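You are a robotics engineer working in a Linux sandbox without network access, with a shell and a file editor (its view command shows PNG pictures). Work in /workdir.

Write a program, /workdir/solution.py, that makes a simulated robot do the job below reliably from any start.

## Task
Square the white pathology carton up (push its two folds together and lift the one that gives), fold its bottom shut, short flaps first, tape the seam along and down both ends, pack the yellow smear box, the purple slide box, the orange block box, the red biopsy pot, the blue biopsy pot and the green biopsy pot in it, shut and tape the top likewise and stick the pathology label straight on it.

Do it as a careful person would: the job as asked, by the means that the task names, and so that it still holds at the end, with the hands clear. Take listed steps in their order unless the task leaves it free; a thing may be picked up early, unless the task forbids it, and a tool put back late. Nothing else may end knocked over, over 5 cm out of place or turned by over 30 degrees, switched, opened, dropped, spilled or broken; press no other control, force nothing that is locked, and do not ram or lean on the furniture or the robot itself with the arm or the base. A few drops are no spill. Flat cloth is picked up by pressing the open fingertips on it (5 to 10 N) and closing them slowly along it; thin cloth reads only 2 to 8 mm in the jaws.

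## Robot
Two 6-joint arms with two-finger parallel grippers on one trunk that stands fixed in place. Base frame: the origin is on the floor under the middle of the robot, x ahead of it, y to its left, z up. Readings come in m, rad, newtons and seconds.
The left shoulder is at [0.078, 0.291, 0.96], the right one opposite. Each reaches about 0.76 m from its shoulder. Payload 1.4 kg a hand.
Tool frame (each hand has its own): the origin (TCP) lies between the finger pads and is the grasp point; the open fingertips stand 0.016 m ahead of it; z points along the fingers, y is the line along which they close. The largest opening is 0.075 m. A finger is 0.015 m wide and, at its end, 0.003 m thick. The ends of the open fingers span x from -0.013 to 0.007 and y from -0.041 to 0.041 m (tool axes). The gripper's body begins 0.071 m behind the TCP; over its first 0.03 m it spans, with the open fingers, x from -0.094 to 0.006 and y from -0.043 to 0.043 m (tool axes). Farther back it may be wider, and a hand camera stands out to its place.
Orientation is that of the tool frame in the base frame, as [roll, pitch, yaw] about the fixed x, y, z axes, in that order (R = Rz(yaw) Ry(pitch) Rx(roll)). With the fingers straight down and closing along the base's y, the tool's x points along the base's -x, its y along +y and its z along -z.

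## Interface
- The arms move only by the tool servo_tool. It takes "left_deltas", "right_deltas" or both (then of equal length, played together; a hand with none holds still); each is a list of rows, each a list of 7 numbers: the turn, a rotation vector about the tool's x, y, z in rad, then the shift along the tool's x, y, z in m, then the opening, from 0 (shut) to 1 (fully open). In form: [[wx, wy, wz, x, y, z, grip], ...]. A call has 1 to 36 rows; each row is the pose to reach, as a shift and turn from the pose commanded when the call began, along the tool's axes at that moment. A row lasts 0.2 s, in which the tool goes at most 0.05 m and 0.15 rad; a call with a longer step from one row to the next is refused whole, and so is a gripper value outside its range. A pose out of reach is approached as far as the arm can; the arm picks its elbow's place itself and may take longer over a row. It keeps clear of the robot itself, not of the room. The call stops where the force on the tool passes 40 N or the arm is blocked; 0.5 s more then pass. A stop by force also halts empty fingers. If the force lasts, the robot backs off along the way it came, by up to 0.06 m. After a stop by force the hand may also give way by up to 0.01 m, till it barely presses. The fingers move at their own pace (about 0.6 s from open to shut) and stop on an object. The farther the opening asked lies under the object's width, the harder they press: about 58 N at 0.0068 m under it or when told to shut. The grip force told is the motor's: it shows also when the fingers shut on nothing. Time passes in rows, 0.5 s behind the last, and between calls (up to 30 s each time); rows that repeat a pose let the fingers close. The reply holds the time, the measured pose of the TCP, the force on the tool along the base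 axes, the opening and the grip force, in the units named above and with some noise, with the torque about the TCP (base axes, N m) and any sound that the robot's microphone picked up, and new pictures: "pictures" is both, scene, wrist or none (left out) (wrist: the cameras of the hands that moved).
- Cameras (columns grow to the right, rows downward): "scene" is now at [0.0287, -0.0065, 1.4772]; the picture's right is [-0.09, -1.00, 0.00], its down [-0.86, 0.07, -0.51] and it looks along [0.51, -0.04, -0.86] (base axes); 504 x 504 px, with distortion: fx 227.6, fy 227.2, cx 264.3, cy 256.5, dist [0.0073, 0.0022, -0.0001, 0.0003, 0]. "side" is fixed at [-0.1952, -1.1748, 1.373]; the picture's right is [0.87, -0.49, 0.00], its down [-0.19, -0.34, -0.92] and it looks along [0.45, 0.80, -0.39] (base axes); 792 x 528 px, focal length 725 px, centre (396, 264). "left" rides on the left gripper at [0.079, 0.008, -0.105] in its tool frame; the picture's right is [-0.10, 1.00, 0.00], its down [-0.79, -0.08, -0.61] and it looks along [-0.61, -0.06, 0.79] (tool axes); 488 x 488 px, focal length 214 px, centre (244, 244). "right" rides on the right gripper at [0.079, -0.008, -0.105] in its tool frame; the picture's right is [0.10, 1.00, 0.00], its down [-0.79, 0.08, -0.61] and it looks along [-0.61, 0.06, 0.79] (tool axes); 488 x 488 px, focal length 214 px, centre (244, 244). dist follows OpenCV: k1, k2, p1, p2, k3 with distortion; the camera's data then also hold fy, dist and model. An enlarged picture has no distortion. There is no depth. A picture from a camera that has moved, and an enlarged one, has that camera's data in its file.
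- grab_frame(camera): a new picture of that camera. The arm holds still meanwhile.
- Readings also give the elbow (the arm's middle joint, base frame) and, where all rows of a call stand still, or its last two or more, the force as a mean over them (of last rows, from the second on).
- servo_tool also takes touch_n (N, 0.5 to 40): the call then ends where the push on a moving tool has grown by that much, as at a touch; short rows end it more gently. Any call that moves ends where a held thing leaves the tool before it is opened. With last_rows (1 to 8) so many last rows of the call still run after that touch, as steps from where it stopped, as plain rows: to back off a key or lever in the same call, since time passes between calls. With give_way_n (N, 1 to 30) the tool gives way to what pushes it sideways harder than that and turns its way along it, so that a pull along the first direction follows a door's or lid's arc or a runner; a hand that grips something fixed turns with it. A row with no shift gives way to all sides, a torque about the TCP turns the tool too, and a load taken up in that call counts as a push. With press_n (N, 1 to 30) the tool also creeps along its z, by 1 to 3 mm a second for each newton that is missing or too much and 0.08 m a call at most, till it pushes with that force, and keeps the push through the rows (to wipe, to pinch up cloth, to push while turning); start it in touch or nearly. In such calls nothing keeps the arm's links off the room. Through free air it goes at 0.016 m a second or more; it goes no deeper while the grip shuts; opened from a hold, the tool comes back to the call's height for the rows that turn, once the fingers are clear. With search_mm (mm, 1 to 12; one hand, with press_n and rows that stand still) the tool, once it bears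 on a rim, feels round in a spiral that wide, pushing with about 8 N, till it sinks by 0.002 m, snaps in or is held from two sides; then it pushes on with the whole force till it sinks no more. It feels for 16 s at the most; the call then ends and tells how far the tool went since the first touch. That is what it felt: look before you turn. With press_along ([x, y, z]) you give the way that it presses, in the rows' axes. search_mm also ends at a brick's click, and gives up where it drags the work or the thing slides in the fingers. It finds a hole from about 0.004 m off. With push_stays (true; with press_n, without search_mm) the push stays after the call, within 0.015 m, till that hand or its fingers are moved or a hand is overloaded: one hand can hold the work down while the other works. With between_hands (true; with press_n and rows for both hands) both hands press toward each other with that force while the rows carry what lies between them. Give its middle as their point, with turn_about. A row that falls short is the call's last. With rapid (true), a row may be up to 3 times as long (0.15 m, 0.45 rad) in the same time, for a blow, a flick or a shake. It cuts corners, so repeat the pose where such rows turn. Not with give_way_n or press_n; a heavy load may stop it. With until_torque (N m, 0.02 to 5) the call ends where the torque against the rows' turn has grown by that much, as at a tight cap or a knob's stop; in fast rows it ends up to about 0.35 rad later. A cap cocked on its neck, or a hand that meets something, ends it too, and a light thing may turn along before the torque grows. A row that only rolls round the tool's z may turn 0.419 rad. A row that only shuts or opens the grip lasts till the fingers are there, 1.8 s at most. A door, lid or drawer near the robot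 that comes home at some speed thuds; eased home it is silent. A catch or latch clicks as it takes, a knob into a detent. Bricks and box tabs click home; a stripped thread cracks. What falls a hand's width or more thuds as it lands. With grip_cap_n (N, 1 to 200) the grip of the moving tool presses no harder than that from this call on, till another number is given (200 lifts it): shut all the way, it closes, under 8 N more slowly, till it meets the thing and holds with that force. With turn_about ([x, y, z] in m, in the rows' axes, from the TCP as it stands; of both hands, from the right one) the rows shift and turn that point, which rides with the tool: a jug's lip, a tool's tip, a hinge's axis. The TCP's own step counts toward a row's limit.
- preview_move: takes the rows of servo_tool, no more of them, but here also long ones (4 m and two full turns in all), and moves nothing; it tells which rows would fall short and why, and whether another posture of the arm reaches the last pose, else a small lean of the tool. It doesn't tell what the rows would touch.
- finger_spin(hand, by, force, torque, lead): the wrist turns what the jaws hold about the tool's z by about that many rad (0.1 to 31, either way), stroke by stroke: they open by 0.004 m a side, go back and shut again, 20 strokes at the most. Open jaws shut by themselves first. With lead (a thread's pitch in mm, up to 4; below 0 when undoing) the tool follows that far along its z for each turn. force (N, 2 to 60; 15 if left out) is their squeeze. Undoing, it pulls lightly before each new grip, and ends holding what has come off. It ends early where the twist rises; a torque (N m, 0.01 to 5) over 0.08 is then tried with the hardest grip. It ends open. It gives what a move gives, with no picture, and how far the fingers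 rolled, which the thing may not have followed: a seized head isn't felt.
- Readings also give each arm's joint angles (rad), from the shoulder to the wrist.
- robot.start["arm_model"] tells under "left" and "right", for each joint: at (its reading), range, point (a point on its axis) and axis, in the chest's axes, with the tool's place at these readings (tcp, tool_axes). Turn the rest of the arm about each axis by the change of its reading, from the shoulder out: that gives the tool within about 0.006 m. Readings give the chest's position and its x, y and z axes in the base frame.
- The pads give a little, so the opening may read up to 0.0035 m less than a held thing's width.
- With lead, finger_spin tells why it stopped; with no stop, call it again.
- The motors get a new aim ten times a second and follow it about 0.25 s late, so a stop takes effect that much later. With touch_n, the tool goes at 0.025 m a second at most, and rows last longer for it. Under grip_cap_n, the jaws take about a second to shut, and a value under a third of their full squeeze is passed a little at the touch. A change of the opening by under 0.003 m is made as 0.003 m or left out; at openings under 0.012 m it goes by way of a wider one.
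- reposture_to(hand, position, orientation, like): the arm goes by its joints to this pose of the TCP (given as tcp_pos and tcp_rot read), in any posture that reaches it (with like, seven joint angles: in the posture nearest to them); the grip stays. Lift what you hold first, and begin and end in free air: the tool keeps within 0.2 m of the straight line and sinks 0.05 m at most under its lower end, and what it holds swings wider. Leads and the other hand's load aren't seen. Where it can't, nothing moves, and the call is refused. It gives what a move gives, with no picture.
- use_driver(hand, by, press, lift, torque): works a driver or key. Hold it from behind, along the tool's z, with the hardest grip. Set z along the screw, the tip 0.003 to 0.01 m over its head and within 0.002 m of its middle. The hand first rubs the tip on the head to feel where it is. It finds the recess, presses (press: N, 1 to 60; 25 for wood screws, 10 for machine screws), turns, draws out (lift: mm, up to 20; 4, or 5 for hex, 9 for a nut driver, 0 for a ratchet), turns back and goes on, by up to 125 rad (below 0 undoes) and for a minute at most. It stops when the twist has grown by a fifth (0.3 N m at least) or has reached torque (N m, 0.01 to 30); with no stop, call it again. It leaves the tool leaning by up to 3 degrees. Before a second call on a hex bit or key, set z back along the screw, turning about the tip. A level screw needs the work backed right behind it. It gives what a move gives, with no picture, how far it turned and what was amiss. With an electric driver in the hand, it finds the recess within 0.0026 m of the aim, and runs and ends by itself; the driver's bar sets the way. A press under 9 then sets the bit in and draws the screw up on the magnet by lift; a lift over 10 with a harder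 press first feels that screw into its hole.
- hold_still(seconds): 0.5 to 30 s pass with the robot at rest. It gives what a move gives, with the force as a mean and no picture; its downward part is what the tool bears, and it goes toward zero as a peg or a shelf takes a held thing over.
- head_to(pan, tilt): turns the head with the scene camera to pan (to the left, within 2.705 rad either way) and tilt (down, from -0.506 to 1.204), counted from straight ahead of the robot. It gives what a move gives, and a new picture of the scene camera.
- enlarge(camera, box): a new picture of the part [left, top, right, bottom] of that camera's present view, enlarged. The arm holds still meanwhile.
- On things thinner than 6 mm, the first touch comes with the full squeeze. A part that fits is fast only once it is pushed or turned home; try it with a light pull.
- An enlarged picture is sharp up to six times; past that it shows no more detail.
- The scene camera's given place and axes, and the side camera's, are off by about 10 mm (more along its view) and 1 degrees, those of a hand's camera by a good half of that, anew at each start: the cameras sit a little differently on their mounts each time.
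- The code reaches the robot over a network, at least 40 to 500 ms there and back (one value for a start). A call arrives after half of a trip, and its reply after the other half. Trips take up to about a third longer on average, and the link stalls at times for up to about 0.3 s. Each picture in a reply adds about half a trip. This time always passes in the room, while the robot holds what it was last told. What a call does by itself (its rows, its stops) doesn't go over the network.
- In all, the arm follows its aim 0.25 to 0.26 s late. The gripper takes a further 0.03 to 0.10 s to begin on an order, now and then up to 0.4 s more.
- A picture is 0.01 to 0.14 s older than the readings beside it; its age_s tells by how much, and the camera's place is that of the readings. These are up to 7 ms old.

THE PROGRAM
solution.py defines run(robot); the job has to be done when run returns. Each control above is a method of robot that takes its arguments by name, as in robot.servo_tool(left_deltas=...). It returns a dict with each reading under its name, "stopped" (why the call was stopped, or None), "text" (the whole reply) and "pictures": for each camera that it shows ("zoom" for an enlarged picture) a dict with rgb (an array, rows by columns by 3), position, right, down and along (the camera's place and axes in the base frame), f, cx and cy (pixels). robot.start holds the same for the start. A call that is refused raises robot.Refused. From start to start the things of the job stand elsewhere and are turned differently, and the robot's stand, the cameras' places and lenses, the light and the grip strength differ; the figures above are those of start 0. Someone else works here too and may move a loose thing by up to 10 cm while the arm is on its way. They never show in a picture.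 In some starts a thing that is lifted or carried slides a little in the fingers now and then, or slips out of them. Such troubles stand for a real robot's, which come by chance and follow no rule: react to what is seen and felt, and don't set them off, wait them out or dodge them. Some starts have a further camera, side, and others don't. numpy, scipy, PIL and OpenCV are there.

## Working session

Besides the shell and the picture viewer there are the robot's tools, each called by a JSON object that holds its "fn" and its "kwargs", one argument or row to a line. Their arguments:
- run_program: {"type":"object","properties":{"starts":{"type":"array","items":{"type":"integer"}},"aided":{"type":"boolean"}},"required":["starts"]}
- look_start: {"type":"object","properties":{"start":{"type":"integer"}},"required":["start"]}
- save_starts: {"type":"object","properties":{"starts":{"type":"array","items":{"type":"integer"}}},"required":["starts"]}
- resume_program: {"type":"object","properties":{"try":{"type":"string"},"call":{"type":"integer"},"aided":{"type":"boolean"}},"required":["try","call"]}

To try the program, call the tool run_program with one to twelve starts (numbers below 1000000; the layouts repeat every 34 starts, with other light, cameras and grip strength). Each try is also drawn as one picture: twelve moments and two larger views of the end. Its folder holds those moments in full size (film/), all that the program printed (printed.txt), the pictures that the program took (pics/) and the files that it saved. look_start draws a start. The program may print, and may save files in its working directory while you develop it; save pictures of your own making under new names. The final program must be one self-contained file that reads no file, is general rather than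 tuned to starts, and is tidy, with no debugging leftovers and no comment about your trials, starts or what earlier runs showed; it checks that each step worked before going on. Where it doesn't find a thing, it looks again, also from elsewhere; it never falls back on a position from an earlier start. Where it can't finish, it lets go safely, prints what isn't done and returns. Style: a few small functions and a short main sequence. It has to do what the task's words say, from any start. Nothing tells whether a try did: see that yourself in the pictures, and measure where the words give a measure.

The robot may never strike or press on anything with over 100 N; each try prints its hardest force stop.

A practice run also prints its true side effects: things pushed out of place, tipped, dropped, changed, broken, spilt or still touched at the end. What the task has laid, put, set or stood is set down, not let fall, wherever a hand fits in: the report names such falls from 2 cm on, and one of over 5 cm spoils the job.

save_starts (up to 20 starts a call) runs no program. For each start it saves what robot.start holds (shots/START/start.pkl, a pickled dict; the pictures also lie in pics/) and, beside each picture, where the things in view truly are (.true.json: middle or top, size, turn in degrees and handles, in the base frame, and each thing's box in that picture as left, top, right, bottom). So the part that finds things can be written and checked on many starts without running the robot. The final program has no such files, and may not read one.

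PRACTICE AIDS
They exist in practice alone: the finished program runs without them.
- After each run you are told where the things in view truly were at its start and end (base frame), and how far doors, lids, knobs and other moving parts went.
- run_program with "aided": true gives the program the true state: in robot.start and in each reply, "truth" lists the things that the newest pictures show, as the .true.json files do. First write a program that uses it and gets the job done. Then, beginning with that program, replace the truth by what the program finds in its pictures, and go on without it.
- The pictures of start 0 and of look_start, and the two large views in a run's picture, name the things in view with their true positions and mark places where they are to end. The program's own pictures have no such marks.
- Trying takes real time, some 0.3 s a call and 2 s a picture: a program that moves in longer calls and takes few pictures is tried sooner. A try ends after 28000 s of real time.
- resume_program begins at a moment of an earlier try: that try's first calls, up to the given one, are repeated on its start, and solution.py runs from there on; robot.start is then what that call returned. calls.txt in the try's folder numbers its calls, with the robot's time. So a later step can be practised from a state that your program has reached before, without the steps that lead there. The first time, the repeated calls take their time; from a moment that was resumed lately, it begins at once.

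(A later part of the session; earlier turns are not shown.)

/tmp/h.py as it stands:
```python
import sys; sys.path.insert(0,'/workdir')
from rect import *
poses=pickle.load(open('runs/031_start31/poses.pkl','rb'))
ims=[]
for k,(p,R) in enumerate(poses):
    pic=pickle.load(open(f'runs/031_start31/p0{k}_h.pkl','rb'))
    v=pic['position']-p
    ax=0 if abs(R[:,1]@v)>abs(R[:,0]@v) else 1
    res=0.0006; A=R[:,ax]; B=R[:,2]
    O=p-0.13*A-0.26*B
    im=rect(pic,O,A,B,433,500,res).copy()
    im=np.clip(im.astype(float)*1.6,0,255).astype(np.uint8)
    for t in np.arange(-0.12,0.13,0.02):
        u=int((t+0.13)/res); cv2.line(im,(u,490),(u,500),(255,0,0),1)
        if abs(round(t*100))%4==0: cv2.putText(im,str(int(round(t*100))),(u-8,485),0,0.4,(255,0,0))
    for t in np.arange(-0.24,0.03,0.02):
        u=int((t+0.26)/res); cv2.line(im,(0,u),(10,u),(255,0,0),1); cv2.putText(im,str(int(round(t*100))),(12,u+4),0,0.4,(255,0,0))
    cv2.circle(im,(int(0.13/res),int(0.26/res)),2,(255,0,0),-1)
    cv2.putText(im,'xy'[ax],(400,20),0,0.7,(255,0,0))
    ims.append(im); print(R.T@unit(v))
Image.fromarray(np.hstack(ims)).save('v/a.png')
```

```bash
cd /workdir && cat src/c_job.py
```

```text
# ---------------------------------------------------------------- the carton

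TIP = np.array([-0.0035, 0, 0.016])
FOLDING, CLOSING = Pose((0.425, 0), 20, 0), Pose((0.488, -0.025), 62, 0)
TAPING, LABELLING = Pose((0.486, -0.04), 57, 0), Pose((0.49, 0), 10, 0)


def approach(bot, find, poses, close_up=lambda: None, known=None):
    """Bring hands to the poses (p, R, grip) that belong to a thing, and look again from there until it stays where it is."""
    thing, before = known or find(), None
    for _ in range(5):
        for h, pose in poses(thing).items():
            bot.travel(h, *pose[:3])
        if before is not None and thing.off(before) < 0.025:
            bot.settle(*poses(thing), tries=3)
            return thing
        before, thing = thing, close_up() or find()
    raise Trouble('a thing does not stay in its place')


def put_down(bot, h, p, R, grip):
    """Set what a hand holds down, with the tool at this pose, and let go of it."""
    arm = bot.arm[h]
    arm.tip = np.zeros(3)
    bot.travel(h, p + 0.035 * Z, R, speed=0.15)
    bot.settle(h)
    bot.go(h, p + 0.003 * Z, speed=0.05)
    arm.drop()
    bot.move({h: [(p,), (p, R)]}, rest=0)
    bot.release(h, grip)
    bot.go(h, p + 0.06 * Z)


def withdraw(bot):
    """Lift what is held, stop pressing, let go, put the held things back (but for the label) and bring the hands aside."""
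    for h, arm in sorted(bot.arm.items(), key=lambda item: -item[1].weight):
        arm.restart()
        if not arm.holds(arm.span):
            arm.drop()
        if not len(arm.cargo):
            bot.release(h, arm.grip or min(1, arm.width / 0.075 + 0.25))
        for step in [0.035 * Z] * 4 if arm.weight else [0.004 * Z - 0.02 * arm.R[:, 2]] * 3:
            with contextlib.suppress(NoWay):
                bot.go(h, arm.goal + step, speed=0.08, rest=0)
    bot.park()
    for h, arm in bot.arm.items():
        if arm.weight:
            put_down(bot, h, *arm.source, min(1, (arm.span + 0.025) / 0.075))
    bot.park()


def slide_flat(bot, scene):
    """Press on the flat carton with both hands and slide it to where they can get at its folds."""
    needs = np.vstack([patch(0.1, 0.16), grid([-0.03, 0.015], [0.198, -0.208], [0])])
    goal = scene.spot(Pose((0.42, 0), 5, TABLE), needs, 30, 16)

    def pressing(flat, share=0, z=None, force=0):
        swing, z = np.clip(goal.angle - flat.angle, -45, 45), z or 0.05 + 0.15 * sind(scene.gape)
        start, line = (Pose(flat.top + t * (goal.top - flat.top), swing * (t - 0.5), TABLE) for t in (0, share))
        pitches = {s: np.interp(start.at(0, 0.1 * s, 0)[0], [0.3, 0.38, 0.52, 0.62], [3, 25, 25, 40]) for _, s in ENDS}
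        return {h: (line.at(0, 0.1 * s, z), lean(line.U, -s * line.V, pitches[s], 20), 0, -force * Z) for h, s in ENDS}

    for _ in range(5):
        flat = scene.find_flat()
        if scene.gape > 20 or flat.off(goal) < 0.035 and np.diff(scene.lack(np.array([goal.values, flat.values]), needs)) < 0.006:
            return
        bot.use(TIP)
        flat = approach(bot, scene.find_flat, pressing, known=flat)
        beyond = 1 + 0.005 / flat.off(goal)
        bot.both([pressing(flat, 0, 0.009), pressing(flat, 0, 0.009, 6)], speed=0.04)
        bot.both([pressing(flat, share, 0.009, 6) for share in (0.3, 0.7, beyond)], speed=0.05)
        bot.both([pressing(flat, beyond, 0.009), pressing(flat, beyond)], speed=0.08)
        scene.expect_box(Pose(goal.top, flat.angle + np.clip(goal.angle - flat.angle, -45, 45), TABLE))


def swung(flat, a):
    """How far the right fold has moved when the carton is a degrees open."""
    return 0.15 * ((1 - cosd(a)) * flat.V + sind(a) * Z)


def diagonal(a):
    return np.hypot(0.22 + 0.15 * cosd(a), 0.15 * sind(a))


def touch_folds(bot, scene, height):
    """Set the left fingertips on the table against one fold, and a right fingertip against the other, so high over the table."""
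    left, right = bot.arm['left'], bot.arm['right']

    def at_folds(flat, z=0.05):
        frames = {tilt: turn(np.radians(tilt) * flat.U) @ lean(flat.U, flat.V, 20) for tilt in (-38, -32, -26, 16)}
        tilt = max((-38, -32, -26), key=lambda tilt: bot.leeway('left', [(flat.at(0, 0.197, 0.003), frames[tilt])], 0, ['carton']) - tilt / 2500)
        return {'left': (flat.at(0, 0.197, z + 0.003), frames[tilt], 0), 'right': (flat.at(0, -0.198, z) + swung(flat, scene.gape), frames[16], 1)}

    left.tip, right.tip = np.array([0.002, -0.003, 0.016]), np.array([0.002, -0.0375, 0.016])
    flat = approach(bot, scene.find_flat, at_folds)
    bot.both([at_folds(flat, 0.02)])
    bot.settle()
    bot.move({h: [pose, (None, None, None, -3 * Z)] for h, pose in at_folds(flat, 0).items()}, speed=0.03)
    pl, pr = np.r_[left.goal[:2], left.at[2]], np.r_[right.goal[:2], right.at[2] + height]
    for inward in (0.001, 0.005, 0.01, 0.015, 0.021):
        bot.go('right', pr + inward * flat.V, push=NO_PUSH, speed=0.02)
        for _ in range(2):
            if abs(right.at[2] - pr[2]) > 0.001:
                bot.settle('right', within=0, tries=1)
    bot.go('left', pl - 0.004 * flat.V, speed=0.015)
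    bot.move({'left': [(None, None, None, -4 * flat.V - 2 * Z)], 'right': [(None, None, None, 4 * flat.V)]}, speed=0.03)
    dev('say', 'touch', np.linalg.norm(right.at - left.at), right.at[2] - pr[2], left.at[2], pr[2], np.degrees(np.arcsin(left.R[:, 2] @ flat.V)), flat.values, scene.gape)
    return flat


def lift_fold(bot, flat, gape, most):
    """Push the two folds together and lift the right one, with less force as the carton gives. Tells where that fold lay."""
    left, right = bot.arm['left'], bot.arm['right']
    start, excess = right.at - swung(flat, gape), np.linalg.norm(right.at - left.at) - diagonal(gape)
    most = min(most, 0.15 / right.softness(flat.V))
    steps = [(gape + min(0.7 * force, 11), force) for force in np.linspace(8, most, 6)] + [(a, most) for a in (16, 22, 29, 37, 46, 55) if a > gape + 12]

    def gives(a, force):
        p = start + swung(flat, a) - 0.012 * Z * np.clip(a / 45 - 0.2, 0, 1)
        push = force * unit(np.r_[right.at[:2], p[2]] - left.at)
        bot.move({'left': [(None, None, None, push * [1, 1, 0] - 3 * Z)], 'right': [(p, None, None, -push)]}, speed=0.04)
        slip = diagonal(a) + excess - np.linalg.norm(right.at - left.at) - 0.0007 * (force - 4)
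        dev('gape', a, force, slip, right.at - start)
        return -0.02 < slip < 0.018

    if abs(excess) < 0.016 and all(gives(a, min(force, 5.6 / sind(a))) for a, force in steps):
        return start
    bot.move({'left': [(None, None, None, -2 * flat.V - 2 * Z)], 'right': [(None, None, None, 2 * flat.V)]})
    bot.move({'left': [(left.at, None, None, NO_PUSH)], 'right': [(start + swung(flat, gape + 4), None, None, flat.V)]}, speed=0.06)
    bot.move({'left': [(left.goal + 0.01 * flat.V,)], 'right': [(right.goal - 0.02 * flat.V, None, None, NO_PUSH)]}, speed=0.06)
    raise Trouble('the carton does not open')


def square_up(bot, scene):
    """Open the carton and fold it past square, as it springs back."""
    def fold(a, along, down):
        return start + swung(flat, a) - 0.012 * Z, None, None, along * flat.V - down * Z

    slide_flat(bot, scene)
    height, force = ((0.0075, 22), (0.006, 26), (0.009, 26))[bot.tries % 3]
    flat = touch_folds(bot, scene, height)
    scene.pried = True
    start = lift_fold(bot, flat, scene.gape, force)
    angles = [a for a in range(60, 96, 5) if a > scene.gape + 10]
    bot.move({'left': [(None, None, None, -2 * flat.V - 3 * Z)], 'right': [fold(a, max(2, 10 - a / 10), (a - 47) / 6) for a in angles]}, speed=0.06)
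    bot.go('right', *fold(98, 0.5, 10))
    dev('square')
    bot.move({'left': [(None, None, None, NO_PUSH), (bot.arm['left'].goal + 0.03 * flat.V + 0.04 * Z,)]})
    scene.expect_box(flat.moved(0, 0.075).raised(LYING))
    try:
        bot.park('left')
        bot.move({'right': [fold(a, 0, 10) for a in range(100, 121, 5)]}, speed=0.06)
        bot.move({'right': [fold(a, 0, 8) for a in range(125, 141, 5)]}, speed=0.06, rest=30)
        dev('overfolded')
        bot.move({'right': [fold(a, 0, 2) for a in range(140, 84, -5)]}, speed=0.08)
        bot.move({'right': [(fold(a, 0, 0)[0] + way, None, None, NO_PUSH) for a, way in ((85, 0.005 * Z), (75, 0.012 * Z), (85, 0.05 * (Z - flat.V)))]}, speed=0.05)
        bot.park()
        dev('left')
        scene.find_box()
        if abs(scene.skew) > 12:
            raise Trouble('the carton springs back')
    except Trouble:
        scene.gape = 70
        scene.expect_box(flat)
        raise


def overturn(bot, scene, move, goal):
    """Make a move that is to leave the carton at the goal with its open end showing, and see which way up it is then."""
    before = scene.box, scene.flaps
    try:
        move()
        scene.expect_box(goal)
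        bot.park()
    except Trouble as trouble:
        dev('retry', trouble)
        with contextlib.suppress(Trouble):
            withdraw(bot)
    if not scene.shows_box(goal, np.zeros(4)):
        scene.shows_box(*before)
        raise Trouble('the carton has not turned over')


def stand_up(bot, scene, rim):
    """Pinch the upper flap at the lying carton's near end, and stand the carton with that end up."""
    box = scene.spot(FOLDING.raised(rim), swing=15)

    def way(tube, side, pitch, skew, steep):
        def across(U, pitch):
            return frame(sind(pitch) * U - cosd(pitch) * Z, side * np.cross(Z, U))

        def tilted(a, up):
            tall = rim - TABLE + 0.068
            p = box.at(0.153 * cosd(a) - tall * sind(a) - 0.0765, 0, TABLE - rim + tall * cosd(a) + 0.153 * sind(a) + up)
            return p, across(box.U, np.interp(a, [0, 20], [40, 38] if steep else [25, 30]))

        R = across(tube.U, pitch)
        p = tube.at(-0.0505, 0, 0) - 0.056 * R[:, 2]
        low, inward = p - 0.044 * cosd(pitch) * Z, 0.4 * side * max(-side * p[1], 0) * np.array([0, 1, 0])
        poses = [(low - 0.04 * tube.U, R), (low, R), (p, R), (p + 0.11 * Z + inward, R), tilted(20, 0.03), tilted(20, -0.002)]
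        return [(p, R @ turn([0, np.radians(skew), 0])) for p, R in poses + [tilted(a, -0.005) for a in (15, 8, 0)]]

    def carry():
        scene.find_box()
        holds = [(h, side, pitch, skew, steep) for pitch in (55, 62, 68, 50) for steep in (0, 1) for skew in (0, 20, -20) for h, side in ENDS[::-1]]
        merits = [min(0.008, bot.leeway(h, way(scene.box, *hold), 1, ['carton'])) - k / 5000 for k, (h, *hold) in enumerate(holds)]
        h, *hold = holds[np.argmax(merits)]
        dev('stand', h, hold, max(merits))
        if max(merits) < -0.5:
            raise NoWay('the carton is out of reach')
        arm = bot.arm[h]
        poses = way(approach(bot, scene.find_box, lambda tube: {h: (*way(tube, *hold)[0], 1)}, known=scene.box), *hold)
        bot.move({h: poses[1:3]}, speed=0.06)
        bot.go(h, grip=0, rest=7, grip_cap_n=20)
        bot.move({h: poses[3:5]}, speed=0.12)
        dev('carried')
        bot.move({h: poses[5:6]}, speed=0.04)
        bot.release(h, 0.4)
        bot.move({h: poses[6:]}, speed=0.06)
        bot.go(h, arm.goal - 0.06 * arm.R[:, 2], grip=0.6)

    bot.use(np.zeros(3))
    overturn(bot, scene, carry, box)


def on_flap(hinge, inward, R, a, force, grip=0, radius=0.057):
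    """The fingertip's waypoint for pressing a flap to a degrees from upright."""
    along, out = sind(a) * inward + cosd(a) * Z, sind(a) * Z - cosd(a) * inward
    gap = 0.002 + 0.0095 * abs(R[:, 0] @ out) + 0.003 * abs(R[:, 1] @ out)
    return hinge + radius * along + gap * out, R, grip, -force * out


def plough(bot, scene, h, side):
    """Push a short flap in, with the other hand behind the carton."""
    other = HANDS[h == 'left']

    def ready(box):
        n = -side * box.V
        R = lean(-n, box.U, 53, 15) if other == 'left' else lean(-n, box.U, np.interp(box.top[2], [UPRIGHT, UPTURNED], [22, 35]), 20) @ yawed(180)
        return {other: (box.at(0, -0.149 * side, -0.04), R, 1),
                h: (box.at(0.012, 0.1865 * side, 0.035), lean(n, box.U, 2.5 * side - 7.5, 25), 0)}

    bot.use(TIP)
    box = approach(bot, scene.find_box, ready)
    U, n, R = box.U, -side * box.V, bot.arm[h].R
    hinge, stop = box.at(0.012, 0.1115 * side, 0), box.at(0, -0.119 * side, -0.04)
    bot.go(other, stop, speed=0.1)
    bot.settle()
    way = [(hinge - 0.045 * n + 0.033 * Z,), (hinge - 0.015 * n + 0.033 * Z, R, 0, 2.5 * n - 3 * Z), (hinge + 0.02 * n + 0.033 * Z,)]
    way += [on_flap(hinge, n, R, 60, 4.5)] + [on_flap(hinge, n, lean(n, U, 0, 20), a, 4.5) for a in (75, 90)]
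    bot.move({h: way, other: [(stop, None, 1, -f * n) for f in (0, 2, 2, 1.5, 0.5, 0)]}, speed=0.04)
    dev('ploughed')
    bot.move({h: [on_flap(hinge, n, lean(n, U, 0, 20), a, 0) for a in (70, 50)] + [(hinge + 0.11 * Z - 0.03 * n, lean(n, U, 20, 30))],
              other: [(stop,), (stop,), (stop + 0.04 * n + 0.03 * Z,)]}, speed=0.1)
    scene.expect_flap(LEFT if side > 0 else RIGHT, 45)


def fold_short_flaps(bot, scene):
    """Plough each short flap in, then fold both far past square, as they spring back."""
    def pressed(box, a, force, up=0):
        pitch = np.interp(a, [110, 135, 160], [38, 32, 19])
        return {h: on_flap(box.at(0.012, 0.1115 * s, up), -s * box.V, lean(-s * box.V, box.U, pitch, 17), a, force, radius=0.06) for h, s in ENDS}

    shift_box(bot, scene, FOLDING, 0.05, 15)
    for (h, side), flap in zip(ENDS[::-1], (RIGHT, LEFT)):
        if scene.flaps[flap] < 25:
            plough(bot, scene, h, side)
    bot.use(TIP)
    box = approach(bot, scene.find_box, lambda box: pressed(box, 30, 0, 0.03))
    bot.both([pressed(box, 45, 0), pressed(box, 70, 4)] + [pressed(box, a, a / 24) for a in (90, 105, 120, 135)], speed=0.05, rest=2)
    dev('overfolded')
    bot.both([pressed(box, a, 0) for a in (110, 90, 75)] + [pressed(box, 75, 0, 0.085)], speed=0.1)
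    for flap in (LEFT, RIGHT):
        scene.expect_flap(flap, 85)
    bot.park()
    scene.find_box(LEFT, RIGHT)
    if min(scene.flaps[[LEFT, RIGHT]]) < 65:
        raise Trouble('the short flaps do not stay down')


def pinched(box, side, a, back=0, down=0):
    """The left hand's waypoint for holding a long flap by its left end, folded to a degrees."""
    along = cosd(a) * Z - side * sind(a) * box.U
    R = turn(np.radians(10) * (a / 84) ** 3 * box.U) @ frame(-cosd(20) * box.V - sind(20) * along, -along)
    return box.at(0.0765 * side, 0.086, 0) + 0.045 * along - back * R[:, 2], R, None, -down * Z


def pinch(bot, scene, h, pose):
    """Close a hand's fingertips on a flap; pose gives the waypoint for a carton and a distance back along the fingers."""
    bot.arm[h].tip = TIP
    box = approach(bot, scene.find_box, lambda box: {h: (*pose(box, 0.06)[:2], 0.5)})
    bot.move({h: [pose(box, 0)]}, speed=0.08)
    bot.go(h, grip=0, rest=6, grip_cap_n=30)
    return box


def let_go(bot, h):
    arm = bot.arm[h]
    bot.release(h, 0.4)
    bot.go(h, arm.goal - 0.06 * arm.R[:, 2])


def shift_box(bot, scene, place, within=0.025, swing=0, avoid=()):
    """Slide the carton to a place: by a long flap, in as many pinches as the hands need, or between the hands once it is taped."""
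    def held(box, end, side, pitch, back=0):
        a = max(scene.flaps[FAR if side > 0 else NEAR], 0)
        along, out = cosd(a) * Z - side * sind(a) * box.U, end * box.V
        R = frame(-cosd(pitch) * out - sind(pitch) * along, sind(pitch) * out - cosd(pitch) * along)
        return box.at(0.0765 * side, (0.045 if pitch > 30 else 0.086) * end, 0) + 0.048 * along - back * R[:, 2], R

    def path(box):
        return [Pose(values, values[2], box.top[2]) for values in np.linspace(box.values, goal.values, 7)]

    def merit(h, *hold):
        poses = [held(scene.box, *hold, 0.06)] + [held(box, *hold) for box in path(scene.box)]
        count = next((k for k, pose in enumerate(poses) if bot.leeway(h, [pose], 0.5, ['carton']) < 0.002), len(poses))
        return count - 1 if count < len(poses) or bot.arm[h].reaches(held(goal, *hold, 0.06)) else count - 1.5

    goal = scene.spot(place.raised(scene.box.top[2]), swing=swing, avoid=avoid)
    for _ in range(5):
        if scene.find_box(FAR, NEAR).off(goal) < within:
            return
        if scene.taped:
            slide_clasped(bot, scene, goal)
            continue
        bot.park()
        bot.use(TIP)
        pitches = (20, 10, 28) if min(scene.flaps[[FAR, NEAR]]) > 25 else (48, 33, 65, 85)
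        ways = [(h, end, side * end, pitch) for pitch in pitches for side in (1, -1) for h, end in ENDS]
        count, _, (h, *hold) = max((merit(*way), -k, way) for k, way in enumerate(ways))
        dev('way', count, h, hold)
        if count < 2:
            break
        stops = path(pinch(bot, scene, h, lambda box, back: held(box, *hold, back)))[1:int(count)]
        bot.move({h: [held(box, *hold) for box in stops]}, speed=0.06, spin=0.35)
        scene.expect_box(stops[-1], 0, scene.flaps)
        let_go(bot, h)
    raise Trouble('the carton cannot be slid to its place')


def press_short_flaps(bot, box):
    """Press both short flaps down with the open right fingers, which go in beyond the middle to miss the near flap's edge."""
    arm, box = bot.arm['right'], box.moved(0, (0, 0.005, -0.005)[bot.tries % 3])
    arm.tip = TIP
    bot.travel('right', box.at(-0.012, 0, 0.1), lean(box.U, box.V, 36), 1)
    bot.go('right', box.at(0.02, 0, 0.035))
    bot.settle('right')
    bot.move({'right': [(box.at(0.02, 0, -0.018),), (box.at(-0.012, 0, -0.018),)]}, speed=0.05)
    dev('peek', 'pressed', box.top, 0.4)
    if arm.at[2] > box.top[2] + 0.004:
        raise Trouble('the short flaps do not go down')


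def fold_long_flap(bot, scene, side):
    """Fold a long flap with a pinch; for the first, the right fingers keep the short flaps out of its way."""
    flap = FAR if side > 0 else NEAR
    start, first = max(scene.flaps[flap], 0), max(scene.flaps[[FAR, NEAR]]) < 20
    bot.park('right')
    box = pinch(bot, scene, 'left', lambda box, back: pinched(box, side, start, back))
    if first:
        press_short_flaps(bot, box)
    with contextlib.suppress(Stopped):
        bot.move({'left': [pinched(box, side, a, 0, 4) for a in np.linspace(start, 45, 4)[1:]]}, speed=0.05, spin=0.4)
    if first:
        bot.move({'right': [(box.at(-0.015, 0, 0.1),), (box.at(-0.06, -0.06, 0.13),)]})
    with contextlib.suppress(Stopped):
        bot.move({'left': [pinched(box, side, a, 0, 6) for a in (60, 72, 84)]}, spin=0.4, rest=40)
    dev('84')
    bot.move({'left': [pinched(box, side, a) for a in (65, 45)]}, spin=0.4)
    let_go(bot, 'left')
    scene.expect_flap(flap, 43)


def fold_long_flaps(bot, scene):
    shift_box(bot, scene, CLOSING, 0.025 + 0.02 * (max(scene.flaps[[FAR, NEAR]]) > 25))
    for side, flap in ((1, FAR), (-1, NEAR)):
        if scene.flaps[flap] < 35:
            fold_long_flap(bot, scene, side)
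    bot.park()
    scene.find_box(FAR, NEAR)
    if min(scene.flaps[[FAR, NEAR]]) < 35:
        raise Trouble('the long flaps do not stay down')


def hold_shut(bot, scene):
    """Press both long flaps shut with the open left fingers, one on each."""
    arm = bot.arm['left']

    def over(box, z, grip=1, force=0, share=1):
        middle = 0.038 * (sind(scene.flaps[NEAR]) - sind(scene.flaps[FAR]))
        return box.at(share * middle, 0.06, z), lean(-box.V, box.U, 38), grip, -force * Z

    arm.tip = TIP
    for _ in range(3):
        box = approach(bot, lambda: scene.find_box(FAR, NEAR), lambda box: {'left': over(box, 0.08)})
        bot.move({'left': [over(box, 0.066)]}, speed=0.04)
        bot.settle('left', within=0.001)
        bot.move({'left': [over(box, 0.04), over(box, 0.025, 0.9, 6, 0.5), over(box, 0.01, 0.7, 18, 0)]}, speed=0.04, rest=3)
        scene.expect_box(box, 0, SHUT)
        dev('held')
        box = scene.find_box(FAR, NEAR)
        if min(scene.flaps[[FAR, NEAR]]) > 75:
            return box
        bot.move({'left': [(None, None, None, NO_PUSH), (arm.goal + 0.1 * Z,)]}, speed=0.06)
        scene.expect_box(box, 0, [43, 88] * 2)
    raise Trouble('the long flaps do not shut')


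def clasped(p, angle, share=0, gap=0, force=5):
    """Waypoints for a finger pad of each hand on the carton's two ends; share is how far the hands have turned for carrying it."""
    U, V, _ = yawed(angle).T
    pitches, tilt = 15 + (1 - share) * np.array([25, 42]), 28 + 4 * share
    return {h: (p + s * (0.113 + gap) * V, frame(cosd(tilt) * (sind(a) * U - cosd(a) * Z) - s * sind(tilt) * V, -cosd(a) * U - sind(a) * Z),
                1, -s * force * V) for (h, s), a in zip(ENDS, pitches)}


def clasp_place(bot, box):
    """The middle between the hands on the shut carton; it lies farther from the edge when they have slipped off before."""
    return box.moved(0.004 * min(bot.tries, 2) - 0.057, 0, -0.015)


def clasp(bot, scene):
    """Take the shut carton between the hands by the near top corners of its ends. Gives the middle between them."""
    bot.park()
    for h, s in ENDS:
        bot.arm[h].tip = np.array([-0.003, s * 0.0375, 0.016])
    box = approach(bot, scene.find_box, lambda box: clasped(box.at(-0.075, 0, -0.002), box.angle, 0, 0.018))
    grip = clasp_place(bot, box)
    bot.both([clasped(grip.top, box.angle, 0, 0.012, 0)], speed=0.06)
    bot.settle()
    carry_clasped(bot, [clasped(grip.top, box.angle, 0, -0.003, 0), clasped(grip.top, box.angle)], 0.03)
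    dev('squeezed')
    return grip


def carry_clasped(bot, steps, speed=0.05):
    bot.both(steps, speed=speed)
    dev('say', 'clasp', np.linalg.norm(bot.arm['left'].at - bot.arm['right'].at))
    if np.linalg.norm(bot.arm['left'].at - bot.arm['right'].at) < 0.2:
        raise Trouble('the carton is not between the hands')


def unclasp(bot, p, angle, share):
    bot.both([clasped(p + up * Z, angle, share * part, gap, 0) for up, part, gap in ((0, 1, 0), (0, 1, 0.02), (0.05, 0.5, 0.03))], speed=0.08)


def tip_over(bot, scene):
    """Lift the carton by its near side, and let it down on its far side."""
    tube = scene.spot(Pose((0.4865, 0), 8, LYING), patch(0.15, 0.113))
    edge, width = tube.moved(-0.1265, 0).raised(TABLE), 0.0765 + (tube.top - clasp_place(bot, tube).top) @ tube.U

    def corner(a):
        return edge.at(0.162 * sind(a) - width * cosd(a), 0, 0.162 * cosd(a) + width * sind(a))

    def carry():
        grip = clasp(bot, scene)
        lift = [clasped(np.r_[(grip.top + (corner(54) - grip.top) * t)[:2], corner(min(54 * t, 40))[2] + 0.012],
                        grip.angle + (edge.angle - grip.angle) * t, t) for t in np.linspace(0, 1, 7)[1:]]
        carry_clasped(bot, lift[:2])
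        carry_clasped(bot, lift[2:])
        dev('hanging')
        bot.both([clasped(corner(a), edge.angle, 1) for a in range(54, 91, 9)], speed=0.05)
        dev('tipped')
        unclasp(bot, corner(90), edge.angle, 1)

    overturn(bot, scene, carry, tube)
    scene.taped = False


def slide_clasped(bot, scene, box):
    grip, goal = clasp(bot, scene), clasp_place(bot, box)
    carry_clasped(bot, [clasped(np.r_[values[:2], goal.top[2]], values[2]) for values in np.linspace(grip.values, goal.values, 6)[1:]])
    dev('turned')
    scene.expect_box(box, 0, SHUT)
    unclasp(bot, goal.top, goal.angle, 0)
    bot.park()


def turn_box(bot, scene):
    """Slide the shut carton round to where the right hand can lay the label along it, clear of the tape gun's own place."""
    shift_box(bot, scene, LABELLING, 0.035, avoid=gun_blocks(scene.home).values())
```

```bash
cd /workdir && cat src/e_pack.py; cat h.py
```

```text
# ---------------------------------------------------------------- the contents

PAD = np.array([-0.005, 0, 0.004])
# For each thing: its place in the carton (u, v), the hand's pitch and tilt there, and how far ahead of its middle it is held.
BERTHS = {'yellow smear box': (0.034, -0.025, 11, 13, 0.029), 'purple slide box': (-0.034, -0.025, 11, -13, 0.029),
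          'orange block box': (0.032, -0.078, 38, 13, 0), 'red biopsy pot': (-0.033, -0.072, 37, -12, 0),
          'blue biopsy pot': (0.033, -0.071, 36, 12, 0), 'green biopsy pot': (-0.033, -0.071, 36, -12, 0)}


def item_grasp(bot, item, name):
    """The left hand's pose and opening on a thing, with room round the hand and as near as can be to the pitch that it will have
    in the carton. A hand that has to tilt far to reach a box takes it in the middle."""
    (length, width, _), (*_, pitch, _, ahead) = ITEMS[name][1], BERTHS[name]
    angles, tilts = (np.arange(0, 360, 20), [0]) if length == width else ([0, 180], [-24, -15, -6, 0, 6, 15, 24])
    ways = grid(angles, np.unique(np.minimum(np.array([-20, -10, 0, 10, 20, 27, 34]), 57 - pitch)), tilts)
    costs = (ways[:, 1] ** 2 + 3 * ways[:, 2] ** 2) / 30000 + 0.03 * (np.abs(ways[:, 2]) > 6)
    best = -0.2, None
    for (angle, more, tilt), cost in zip(ways[costs.argsort()], np.sort(costs)):
        way = Pose(item.top, angle + item.angle * (length > width), item.top[2])
        p, R = way.at(ahead * (abs(tilt) <= 6), 0, -0.004), lean(way.U, way.V, pitch + more, tilt)
        if 0.015 - cost > best[0]:
            best = max(best, (bot.leeway('left', [(p, R), (p + 0.06 * Z, R)], (width + 0.016) / 0.075, [name]) - cost, p, R), key=lambda grasp: grasp[0])
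    if best[1] is None:
        raise Trouble(f'the {name} is out of reach')
    dev('more', name, best)
    room = bot.clearance('left', bot.arm['left'].posture(*best[1:]), (width + 0.022) / 0.075, ('table', name))
    return *best[1:], (width + np.clip(0.011 + room, 0.011, 0.022)) / 0.075


def grip_item(bot, scene, name):
    def over(item):
        p, R, grip = item_grasp(bot, item, name)
        return {'left': (p + 0.05 * Z, R, grip)}

    arm = bot.arm['left']
    arm.tip = PAD
    item = approach(bot, lambda: scene.find_item(name), over, lambda: scene.item_close_up(name), scene.items[name])
    bot.go('left', arm.goal - 0.05 * Z, speed=0.05)
    dev('say', 'down', (arm.at - arm.goal) * 1000, arm.grip * 75)
    if arm.at[2] > arm.goal[2] + 0.012:
        raise Trouble(f'the fingers do not get down beside the {name}')
    bot.settle('left')
    bot.go('left', grip=0, rest=7, grip_cap_n=10)
    dev('peek', 'gripped', arm.at, 0.3)
    return item


def swivel_item(bot, scene, name, item):
    """Turn the gripped box where it lies, until its length points more to the arm's base."""
    arm = bot.arm['left']
    swing = np.clip(wrap(bearing(item.top - arm.chain.points[0]) - item.angle, 180), -30, 30)
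    scene.expect_item(name, Pose(scene.items[name].top, item.angle + swing, scene.items[name].top[2]))
    bot.go('left', arm.goal + 0.002 * Z, yawed(swing) @ arm.R, spin=0.3)
    bot.release('left', (ITEMS[name][1][1] + 0.016) / 0.075)
    bot.go('left', arm.goal + 0.06 * Z, speed=0.08)


def take_item(bot, scene, name):
    arm, size = bot.arm['left'], ITEMS[name][1]
    item = grip_item(bot, scene, name)
    for _ in range(2):
        if abs(arm.R[2, 1]) > sind(10):
            swivel_item(bot, scene, name, item)
            item = grip_item(bot, scene, name)
    corners = item.spread(grid(*[[0.012 - s / 2, s / 2 - 0.012] for s in size[:2]], [0.012 - size[2]]))
    arm.take(0.4, NO_PUSH, np.column_stack([(corners - arm.p) @ arm.R, [0.013] * 4]))
    bot.things.pop(name, None)
    if arm.holds(size[1]):
        bot.go('left', arm.goal + 0.06 * Z, speed=0.05)
    if not arm.holds(size[1]):
        raise Trouble(f'the {name} is not in the hand')


def put_item(bot, scene, name):
    """Lower the held thing down the middle of the carton, lean it toward its place, above its neighbours, and set it down."""
    arm, (_, width, height), (u, v, pitch, tilt, long) = bot.arm['left'], ITEMS[name][1], BERTHS[name]
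    low = (height - 0.004) * cosd(tilt) + width / 2 * sind(abs(tilt))

    def way_down(box):
        middle = [(0, -0.052, 0.1, 33, 0), (0.6 * u, -0.04, 0.056, 27, 0.7 * tilt)] if long else \
            [(0, v, 0.11, pitch + 6, 0), (0.9 * u, v, 0.09, pitch + 6, tilt), (u, v, low + 0.012, pitch + 1, tilt)]
        steps = [(0, -0.065, 0.24, 38, 0), (0, -0.065, 0.15, 38, 0), *middle, (u, v, low, pitch, tilt)]
        return [(box.at(u, v, z - 0.096), lean(-box.V, box.U, pitch, tilt), None) for u, v, z, pitch, tilt in steps]

    way = way_down(approach(bot, scene.find_box, lambda box: {'left': way_down(box)[0]}, scene.box_close_up))
    for part in (way[1:3], *([pose] for pose in way[3:-1])):
        bot.move({'left': part}, speed=0.07, spin=0.4)
        bot.settle('left', within=0.003, tries=1)
    bot.move({'left': way[-1:]}, speed=0.04, spin=0.3)
    dev('peek', 'low', arm.at, 0.3, 'left')
    if not arm.holds(width):
        raise Trouble(f'the {name} has slipped out of the hand')
    arm.drop()
    bot.release('left', (width + 0.009) / 0.075)
    bot.move({'left': [(arm.goal - 0.02 * arm.R[:, 2],), way[2], *way[1::-1]]}, speed=0.1)


def lies_inside(bot, scene, name):
    """Look down into the carton for a thing; one of nearly the tape's colour has to show more plainly."""
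    box, arm = scene.find_box(), bot.arm['left']
    arm.tip = PAD
    poses = [(box.at(0, 0.035 + 0.003 * pitch, 0.115), lean(-box.V, box.U, pitch)) for pitch in (0, 8, 16, 24)]
    bot.travel('left', *next((pose for pose in poses if arm.reaches(pose)), poses[-1]), 1)
    view, floor = scene.hand_view('left'), box.spread(grid(np.linspace(-0.069, 0.069, 47), np.linspace(-0.108, 0.108, 73), [-0.085, -0.065]))
    count = hued(view.sample(view.rgb, view.project(floor[view.shows(floor)])), ITEMS[name][0], 11, 0.4).sum()
    dev('inside', view, floor, count)
    return count > (130 if abs(ITEMS[name][0] - TAPE_HUE) < 12 else 9)


def pack(bot, scene, name):
    bot.park('right')
    if not (bot.tries and lies_inside(bot, scene, name)):
        take_item(bot, scene, name)
        put_item(bot, scene, name)
        if not lies_inside(bot, scene, name):
            raise Trouble(f'the {name} is not in the carton')


def swap_ends(bot, scene):
    """The hand reaches only the middle and one end of the carton's floor, so the carton is turned until its ends change places."""
    shift_box(bot, scene, FOLDING.moved(0.02, 0, 0, 85), 0.05)
    scene.expect_box(scene.box.moved(0, 0, 0, -180))
"""dev harness"""
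import os, sys, pickle, json, time, traceback
from PIL import Image
import main as m
from main import *
np.set_printoptions(precision=3, suppress=True, linewidth=200)
def ii(v): return '[' + ' '.join(str(int(round(x))) for x in np.ravel(v)) + ']'
def short(n): return n.replace('white pathology carton', 'C')
def conf(): return json.load(open('/workdir/conf.json'))
G = {}
import builtins
def print(*a, loud=False, **k):
    if 'bot' in G and not G['bot'].fake or G.get('live'):
        with open('log.txt', 'a') as f: builtins.print(*a, file=f, **k)
        if not loud: return
    builtins.print(*a, **k)
def talks(stage): t = conf()['talk']; return stage in t or 'all' in t
def line(up=2):
    f = sys._getframe(up)
    while f.f_code.co_name in ('call', 'go', 'both', 'track', 'move', 'travel', 'approach', 'park', 'play', '<listcomp>', 'settle'): f = f.f_back
    return f'{f.f_code.co_name[:8]}:{f.f_lineno}'
class DevBot(Bot):
    def __init__(self, robot):
        self.n = 0; self.T = {'pathology label': {}, 'C left wall': {}}; self.fresh = []; self.stage = ''; self.worst = {}; self.pn = 0
        Bot.__init__(self, robot); self.upd(robot.start); self.side = robot.start['pictures'].get('side')
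    @property
    def fake(self): return isinstance(self.robot, Fake)
    def upd(self, r):
        if r.get('pictures') and r.get('truth') is not None:
            self.fresh = [short(t['name']) for t in r['truth']]
            for t in r['truth']: self.T[short(t['name'])] = t
    def call(self, name, **kw):
        if not hasattr(self, 'real'): self.real = {h: a.reading for h, a in self.arm.items()}; self.J = []
        before = {h: a.q for h, a in self.arm.items()}; reply = Bot.call(self, name, **kw); self.n += 1; self.upd(reply)
        if name == 'servo_tool' and not self.fake:
            for h, a in self.arm.items():
                rows = []
                if h + '_deltas' in kw:
                    p, R = self.real[h]; q = a.q
                    for d in kw[h + '_deltas'][::-1]: q = a.told.near(p + R @ d[3:6], R @ turn(d[:3]), q, 6)[0]; rows.insert(0, q)
                    d = kw[h + '_deltas'][-1]; self.real[h] = p + R @ d[3:6], R @ turn(d[:3])
                if reply['stopped']: self.real[h] = a.reading
                if rows: self.J.append(dict(n=self.n, h=h, stage=self.stage, line=line(), rows=np.array(rows), q=a.q, q0=before[h], wanted=a.wanted, bend=a.bend, way=a.way, push=a.push, weight=a.weight, centre=a.centre, w=np.r_[reply[h + '_force'], reply[h + '_ft_torque']], t=reply['time'], stop=reply['stopped']))
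        odd = [l for l in reply.get('text', '').split('\n') if l and not l.startswith(('time', 'left_', 'right_', 'chest', 'head', 'left joints', 'right joints', 'heard', 'stops so far'))]
        if odd and name not in ('enlarge', 'grab_frame', 'head_to'): print('   NOTE', self.n, self.stage, str(odd)[:200], loud=True)
        if name == 'servo_tool' and not self.fake:
            with open('trace.txt', 'a') as f:
                builtins.print(self.n, self.stage, line(), *[h[0] + ii(a.at * 1000) + 'e' + ii((a.at - a.goal) * 1000) + 'F' + ii(a.push) + f'w{a.width * 1000:.0f} q' + ii(a.q * 100) + ii((a.q - a.wanted) * 100) for h, a in self.arm.items() if h + '_deltas' in kw], self.sounds(), file=f)
        if self.heard('thud') or self.heard('crack'): print('   SOUND', self.n, self.stage, self.sounds(), loud=True)
        return reply
    def move(self, paths, **kw):
        ok = Bot.move(self, paths, **kw)
        if self.fake:
            for h in paths:
                but = [k for k in self.things if k in ('carton', 'table', *G.get('skip', ()))] + (list(GUN) if line().startswith(('take_gun', 'lay_gun')) else list(ITEMS) if line().startswith(('take_ite', 'grip_ite', 'swivel_i')) else ['feeder'] if line().startswith('take_lab') else [])
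                g = float(self.clearance(h, self.arm[h].wanted, but=but)); s = self.arm[h].chain.slack(self.arm[h].wanted)
                if os.environ.get('GAPS'): print(line(), h[0], round(g, 3), round(s, 2), end=' | ')
                for key, val in ((h[0] + 'gap', g), (h[0] + 'slack', s)):
                    if val < self.worst.get(key, (9,))[0]: self.worst[key] = (round(float(val), 3), line())
        return ok
    def route(self, h, goal, grip, but):
        if os.environ.get('NOROUTE'): return goal[None]
        a = self.arm[h]; w = Bot.route(self, h, goal, grip, but); extra = np.linalg.norm(np.diff(np.vstack([a.wanted, w]), axis=0), axis=1).sum() - np.linalg.norm(goal - a.wanted)
        if extra > max(0.8, self.worst.get('detour', (0,))[0]): self.worst['detour'] = (round(float(extra), 1), line())
        return w
    def sounds(self): return ' '.join(l[7:] for l in self.last['text'].split('\n') if l.startswith('heard'))
    def angles(self):
        T = self.T; return ' '.join(f"{''.join(w[0] for w in k.split()[1:])}={T[k]['now']:.0f}" for k in sorted(self.fresh) if 'now' in T[k] and k.startswith('C '))
    def save(self, name, rgb, **data):
        Image.fromarray(rgb).save(f'p{self.pn:03d}_{name}.png')
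        if data: pickle.dump(dict(data, truth={k: self.T[k] for k in self.fresh}, q={h: (a.q, a.width) for h, a in self.arm.items()}, stage=self.stage), open(f'p{self.pn:03d}_{name}.pkl', 'wb'))
        self.pn += 1
def peek(name, P, size=0.5, cam='side'):
    bot, scene = G['bot'], G['scene']; P = np.array(P, float)
    if cam in HANDS: pic = bot.call('grab_frame', camera=cam)['pictures'][cam]
    elif cam == 'side' and bot.side:
        v = View(bot.side, np.zeros(6)); u, w = v.project(P); H, W = v.rgb.shape[:2]; h = min(size / 2 / v.pixel_size(P), W / 2 - 1); hv = h * H / W
        u = np.clip(u, h, W - h); w = np.clip(w, hv, H - hv); pic = bot.call('enlarge', camera=cam, box=[int(u - h), int(w - hv), int(u + h), int(w + hv)])['pictures']['zoom']
    else: pic = scene.look(P, size).picture
    bot.save(name, pic['rgb'], pic=pic, mount=scene.mounts, gains=scene.gains, box=scene.box)
def draw(view, out, col=(255, 0, 255)):
    img = np.ascontiguousarray(view.rgb.clip(0, 255).astype(np.uint8)); i, s, n = view.marks(*out)
    for u, v in view.project(between(out[0], i, s)): cv2.circle(img, (int(u + .5), int(v + .5)), 1, col, -1)
    return img
def dev(tag, *x):
    bot, scene = G['bot'], G['scene']; talk = talks(bot.stage)
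    if tag == 'miss':
        if x[1] / 0.03 * 57.3 > max(3, bot.worst.get('dev', (0,))[0]): bot.worst['dev'] = (round(x[1] / 0.03 * 57.3), x[0][0] + line(3))
        return
    if tag == 'more':
        if os.environ.get('MORE') or not bot.fake and talk: print('   grasp', x[0][:3], round(x[1][0], 3), 'tilt', round(np.degrees(np.arcsin(x[1][2][2, 1]))), 'pitch', round(np.degrees(np.arccos(-x[1][2][2, 2]))), end='')
        if abs(x[1][2][2, 1]) > 0.15: bot.worst['more tilt' + x[0][:3]] = (round(x[1][0], 3), '')
        more = round(np.degrees(np.arccos(-x[1][2][2, 2])) * np.sign(-x[1][2][2, 0]) - BERTHS[x[0]][2])
        if abs(more) > 10: bot.worst['more ' + x[0][:3]] = (more, '')
        return
    if tag == 'rest' and (talk or bot.fake): bot.worst['rest'] = (ii(x[0] * [100, 100, 1]), round(float(x[1]), 3))
    if tag == 'say' and str(x[0]) == 'bend' and (x[1] > 48 or x[2] != 10 or x[3] > 0.001) and bot.fake: bot.worst['bend'] = (x[1], str(x[2:]))
    if tag == 'say' and str(x[0]) == 'steep' and x[1] < 55 and bot.fake: bot.worst['bend'] = (x[1], 'steep')
    if tag == 'way' and bot.fake:
        if x[0] < 7 or x[2][2] != 48 or x[2][0] != x[2][1]: bot.worst[f'more way{len(bot.worst)}'] = (x[0], x[1][0] + ii(x[2]))
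        return
    if tag == 'retry':
        tb = [t for t in traceback.extract_tb(x[0].__traceback__) if t.name not in ('staged', '<lambda>', 'go', 'both', 'move', 'travel', 'reach', 'route', '<listcomp>', 'persist', 'play')]
        if bot.fake: raise x[0]
        print('   RETRY', bot.n, bot.stage, ' '.join(f'{t.name[:8]}:{t.lineno}' for t in tb), str(x[0])[:60], loud=True); return
    if tag == 'stand':
        if bot.fake and (x[1][3] or x[2] < 0.004 or x[1][1] != 55): bot.worst['more stand'] = (x[0][0] + ii(x[1]), round(x[2], 3))
        if not bot.fake: print('   stand', *x)
        return
    if bot.fake: return
    if tag == 'tape': bot.save('tape', x[0].rgb.clip(0, 255).astype(np.uint8), pic=x[0].picture, mount=scene.mounts, gains=scene.gains, box=scene.box); print('  ', bot.pn - 1, 'tape', np.round(x[1], 2)); return
    if tag == 'inside':
        img = np.ascontiguousarray(x[0].rgb.clip(0, 255).astype(np.uint8))
        for u, v in x[0].project(x[1][x[0].shows(x[1])])[::41]: cv2.circle(img, (int(u), int(v)), 0, (255, 0, 255), -1)
        bot.save('inside', img, pic=x[0].picture); print('  ', bot.pn - 1, 'inside', x[2], end=''); tag = 'items'
    if tag == 'way': print('   way', *x); return
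    if tag == 'gape':
        print(f"   a{x[0]:.0f} F{x[1]:.0f} slip{x[2] * 1000:.0f} z{x[3][2] * 1000:.0f}", end=''); return
    if tag == 'fit':
        name, view, wire, values, seen, found = x; share = found.sum() / (seen.sum() + 1e-9)
        if name != 'carton': bot.save('fit_' + name.split()[0], draw(view, wire(values)), pic=view.picture, blind=view.blind, mount=scene.mounts, gains=scene.gains, values=values, box=scene.box, flaps=getattr(scene, 'flaps', None))
        if name != 'carton' and (talk and name not in ('carton2', 'taped carton') or share < 0.7): print('   fit', bot.pn - 1, name[:8], f'{share:.2f}/{seen.sum():.0f}', ii(values * (np.r_[1000, 1000, np.ones(len(values) - 2)] if name not in ('held', 'close') else 1000 if name == 'held' else [1000, 1000, 1, 1000])), bot.angles() if name == 'carton2' else '')
        return
    if tag == 'hand':
        h, shots, shift, values, share = x; print(f'[{h[0]} {share:.2f}', ii(shift * 1000), ii(np.degrees(values[:6]) * 10), ii(values[6:9] * 1000), end='] ')
        if talk: bot.save('hand', np.vstack([np.hstack([draw(v, flat_wire(np.r_[scene.box.values, 0]))[:330] for v, q in shots[k:k + 4]]) for k in (0, 4, 8)]))
        return
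    if not talk or tag == 'rest': return
    if tag == 'roll': print(ii(x[0] @ scene.box.axes * 1000) + bot.sounds()[:4], end=''); return
    if tag == 'say': print('  ', *[v if isinstance(v, str) else np.round(v, 3) for v in x]); return
    snd = bot.sounds(); offs = [h[0] + ii((a.at - a.goal) * 1000) for h, a in bot.arm.items() if a.push.any() or a.weight or a.error() > 0.004]
    if tag == 'items':
        print('  ', *[k.split()[0] + ii((np.array(bot.T[k]['centre']) - scene.box.top) @ scene.box.axes * 1000 + [0, 0, 96]) + f"t{bot.T[k].get('tilt', 0):.0f}" for k in ITEMS if k in bot.fresh and k not in bot.things]); return
    if tag == 'roller':
        a = bot.arm['right']; peek(tag, a.at + 0.08 * Z, 0.42, 'scene'); g = bot.T.get('red tape gun')
        if 'red tape gun' in bot.fresh:
            H, C = np.array(g['handles'][0]), np.array(g['centre']); mid, lie = G['hold']; R = a.rot @ lie; H0 = a.pos + a.rot @ mid; dH, dC = H - H0, C - H0 - R @ [0.0937, 0.016, 0]
            print('   true-model H, C, roller', *[ii(d @ scene.box.axes * 1000) for d in (dH, dC, dH + (dC - dH) * 2.5)])
        return
    if tag == 'peek': peek(*x); print('  ', bot.pn - 1, x[0], *offs[:1], end=''); return
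    else: peek(tag, scene.box.top, 0.55)
    t = bot.T.get('C', {}); print('  ', bot.pn - 1, tag, *[np.round(v, 3) for v in x], snd, bot.angles(), *((t['centre'], t['yaw'], t['tilt']) if 'C' in bot.fresh else ()), *offs)
m.dev = dev
class DevScene(Scene):
    def sight_gun(self, *a): G['hold'] = Scene.sight_gun(self, *a); return G['hold']
    def view(self, picture, *a):
        v = Scene.view(self, picture, *a); v.picture = picture; return v
class FakeScene(Scene):
    def calibrate(self): pass
    def calibrate_hand(self, h):
        for p, R in self.lookouts(h, self.box): self.bot.travel(h, p, R, 1)
        self.bot.park()
    def survey(self):
        D = pickle.load(open(f'/workdir/fake/{self.layout}.pkl', 'rb')); self.free, self.inside = D['free'], D['inside'] - float(os.environ.get('EDGE', 0))
        self.expect_box(D['box']); self.home = self.expect_gun(D['gun']); self.expect_label(D['label'])
        for k, p in D['items'].items(): self.expect_item(k, p)
    def find_flat(self): return self.box
    def find_box(self, *a, **k): return self.box
    def close_up(self, view, wire, pose): return pose
    def find_gun(self, hand=None): return self.gun
    def sight_gun(self, place, axes): lie = axes.T @ turn([0, 0.06, 0]); return -place * lie[:, 0], lie
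    def find_label(self): return self.label
    def sight_label(self, *a): return np.zeros(3), np.zeros(3)
    def find_stuck_label(self): return self.box.moved(-0.034, 0, 0.0025, 90)
    def find_item(self, name, hand=None): return self.items[name]
    def shows_tape(self): return True
    def hand_view(self, h):
        class V:
            rgb = None
            def shows(s, p): return np.ones(len(p), bool)
            def project(s, p): return p
            def sample(s, *a): return cv2.cvtColor(np.float32([[[c[0], 1, 1] for c in ITEMS.values()] * 190]), cv2.COLOR_HSV2RGB)[0] * 255
        return V()
class Fake:
    class Refused(Exception): pass
    def __init__(self, start): self.start = start; self.bot = None
    def __getattr__(self, name):
        def f(**kw):
            r = dict(self.bot.last, stopped=None, truth=None, text='', pictures={})
            if name == 'servo_tool':
                for h in HANDS:
                    st = np.diff(np.vstack([np.zeros(7), kw.get(h + '_deltas', [[0] * 7])]), axis=0)
                    if np.linalg.norm(st[:, 3:6], axis=1).max() > 0.15 or np.linalg.norm(st[:, :3], axis=1).max() > 0.45: print('STEP too long', h, self.bot.stage)
            for h, a in self.bot.arm.items():
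                p, R = a.told.pose(a.wanted); r[h + '_tcp_pos'] = p; r[h + '_tcp_rot'] = Rotation.from_matrix(R).as_euler('xyz'); r[h + '_joint angles'] = np.insert(a.wanted, 2, 0); r[h + '_gripper_width'] = 0.075 * a.grip
            return r
        return f
def staged(robot, layout=None, quiet=False):
    C = conf(); steps = list(m.STEPS); names = [n for n, f in steps]; fake = isinstance(robot, Fake); log = []
    if C.get('only'): steps = [(n, getattr(m, n, None) or dict(steps)[n]) for n in C['only']]
    if C['from'] and not quiet:
        run, stage = C['from'].split(); bot, scene = pickle.load(open(f'/workdir/{run}/ck_{stage}.pkl', 'rb')); bot.robot = robot; bot.pn = 0
        if not C.get('only'): steps = steps[names.index(stage) + 1:]
        if fake: scene.__class__ = FakeScene
    else:
        bot = DevBot(robot); scene = (FakeScene if fake else DevScene)(bot); scene.layout = layout
    if fake: robot.bot = bot
    else: G['live'] = True
    G.update(bot=bot, scene=scene)
    if fake: m.Arm.holds = lambda *a: True; bot.dry = True
    for name, f in steps:
        bot.stage = name; bot.worst = {}; t = time.time()
        try: f(bot, scene)
        except MISHAPS as e:
            tb = [x for x in traceback.extract_tb(e.__traceback__) if x.name not in ('staged', '<lambda>', 'go', 'both', 'move', 'travel', 'reach', 'route', '<listcomp>')]
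            msg = f"FAIL {name} {' '.join(f'{x.name[:8]}:{x.lineno}' for x in tb)} {e}"
            if quiet: return log + [msg]
            print(msg, 'call', bot.n, loud=True)
            if not fake: pickle.dump(bot.J, open('joints.pkl', 'wb'))
            break
        if not fake: pickle.dump(bot.J, open('joints.pkl', 'wb')); bot.robot = None; pickle.dump((bot, scene), open(f'ck_{name}.pkl', 'wb')); bot.robot = robot
        if quiet: log += [f'{name} {k}={v[0]}@{v[1]}' for k, v in bot.worst.items() if k in ('bend', 'dev') or k.startswith('more') or k == 'detour' and v[0] > 2.5 or k == 'rest' and v[1] < 0.015 or k[1:] == 'gap' and v[0] < float(os.environ.get('G', -0.003)) or k[1:] == 'slack' and v[0] < float(os.environ.get('S', 0.01))]
        elif fake: print('==', name, *[f'{k}={v[0]}@{v[1]}' for k, v in bot.worst.items()], f'{time.time() - t:.1f}s')
        else: print(f'\n== {name} {bot.n}')
        if name == C['until']: break
    return log
def dry(n, quiet=True):
    import h
    return h.staged(h.Fake(pickle.load(open(f'/workdir/shots/{n}/start.pkl', 'rb'))), n, quiet)
if __name__ == '__main__':
    if sys.argv[1:] == ['all']:
        with multiprocessing.Pool(os.cpu_count()) as pool:
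            for n, log in enumerate(pool.map(dry, range(34))):
                if log: print(n, *[l.replace("'", '') for l in log], sep=' | ')
    else: dry(int(sys.argv[1]) if len(sys.argv) > 1 else 31, False)
```

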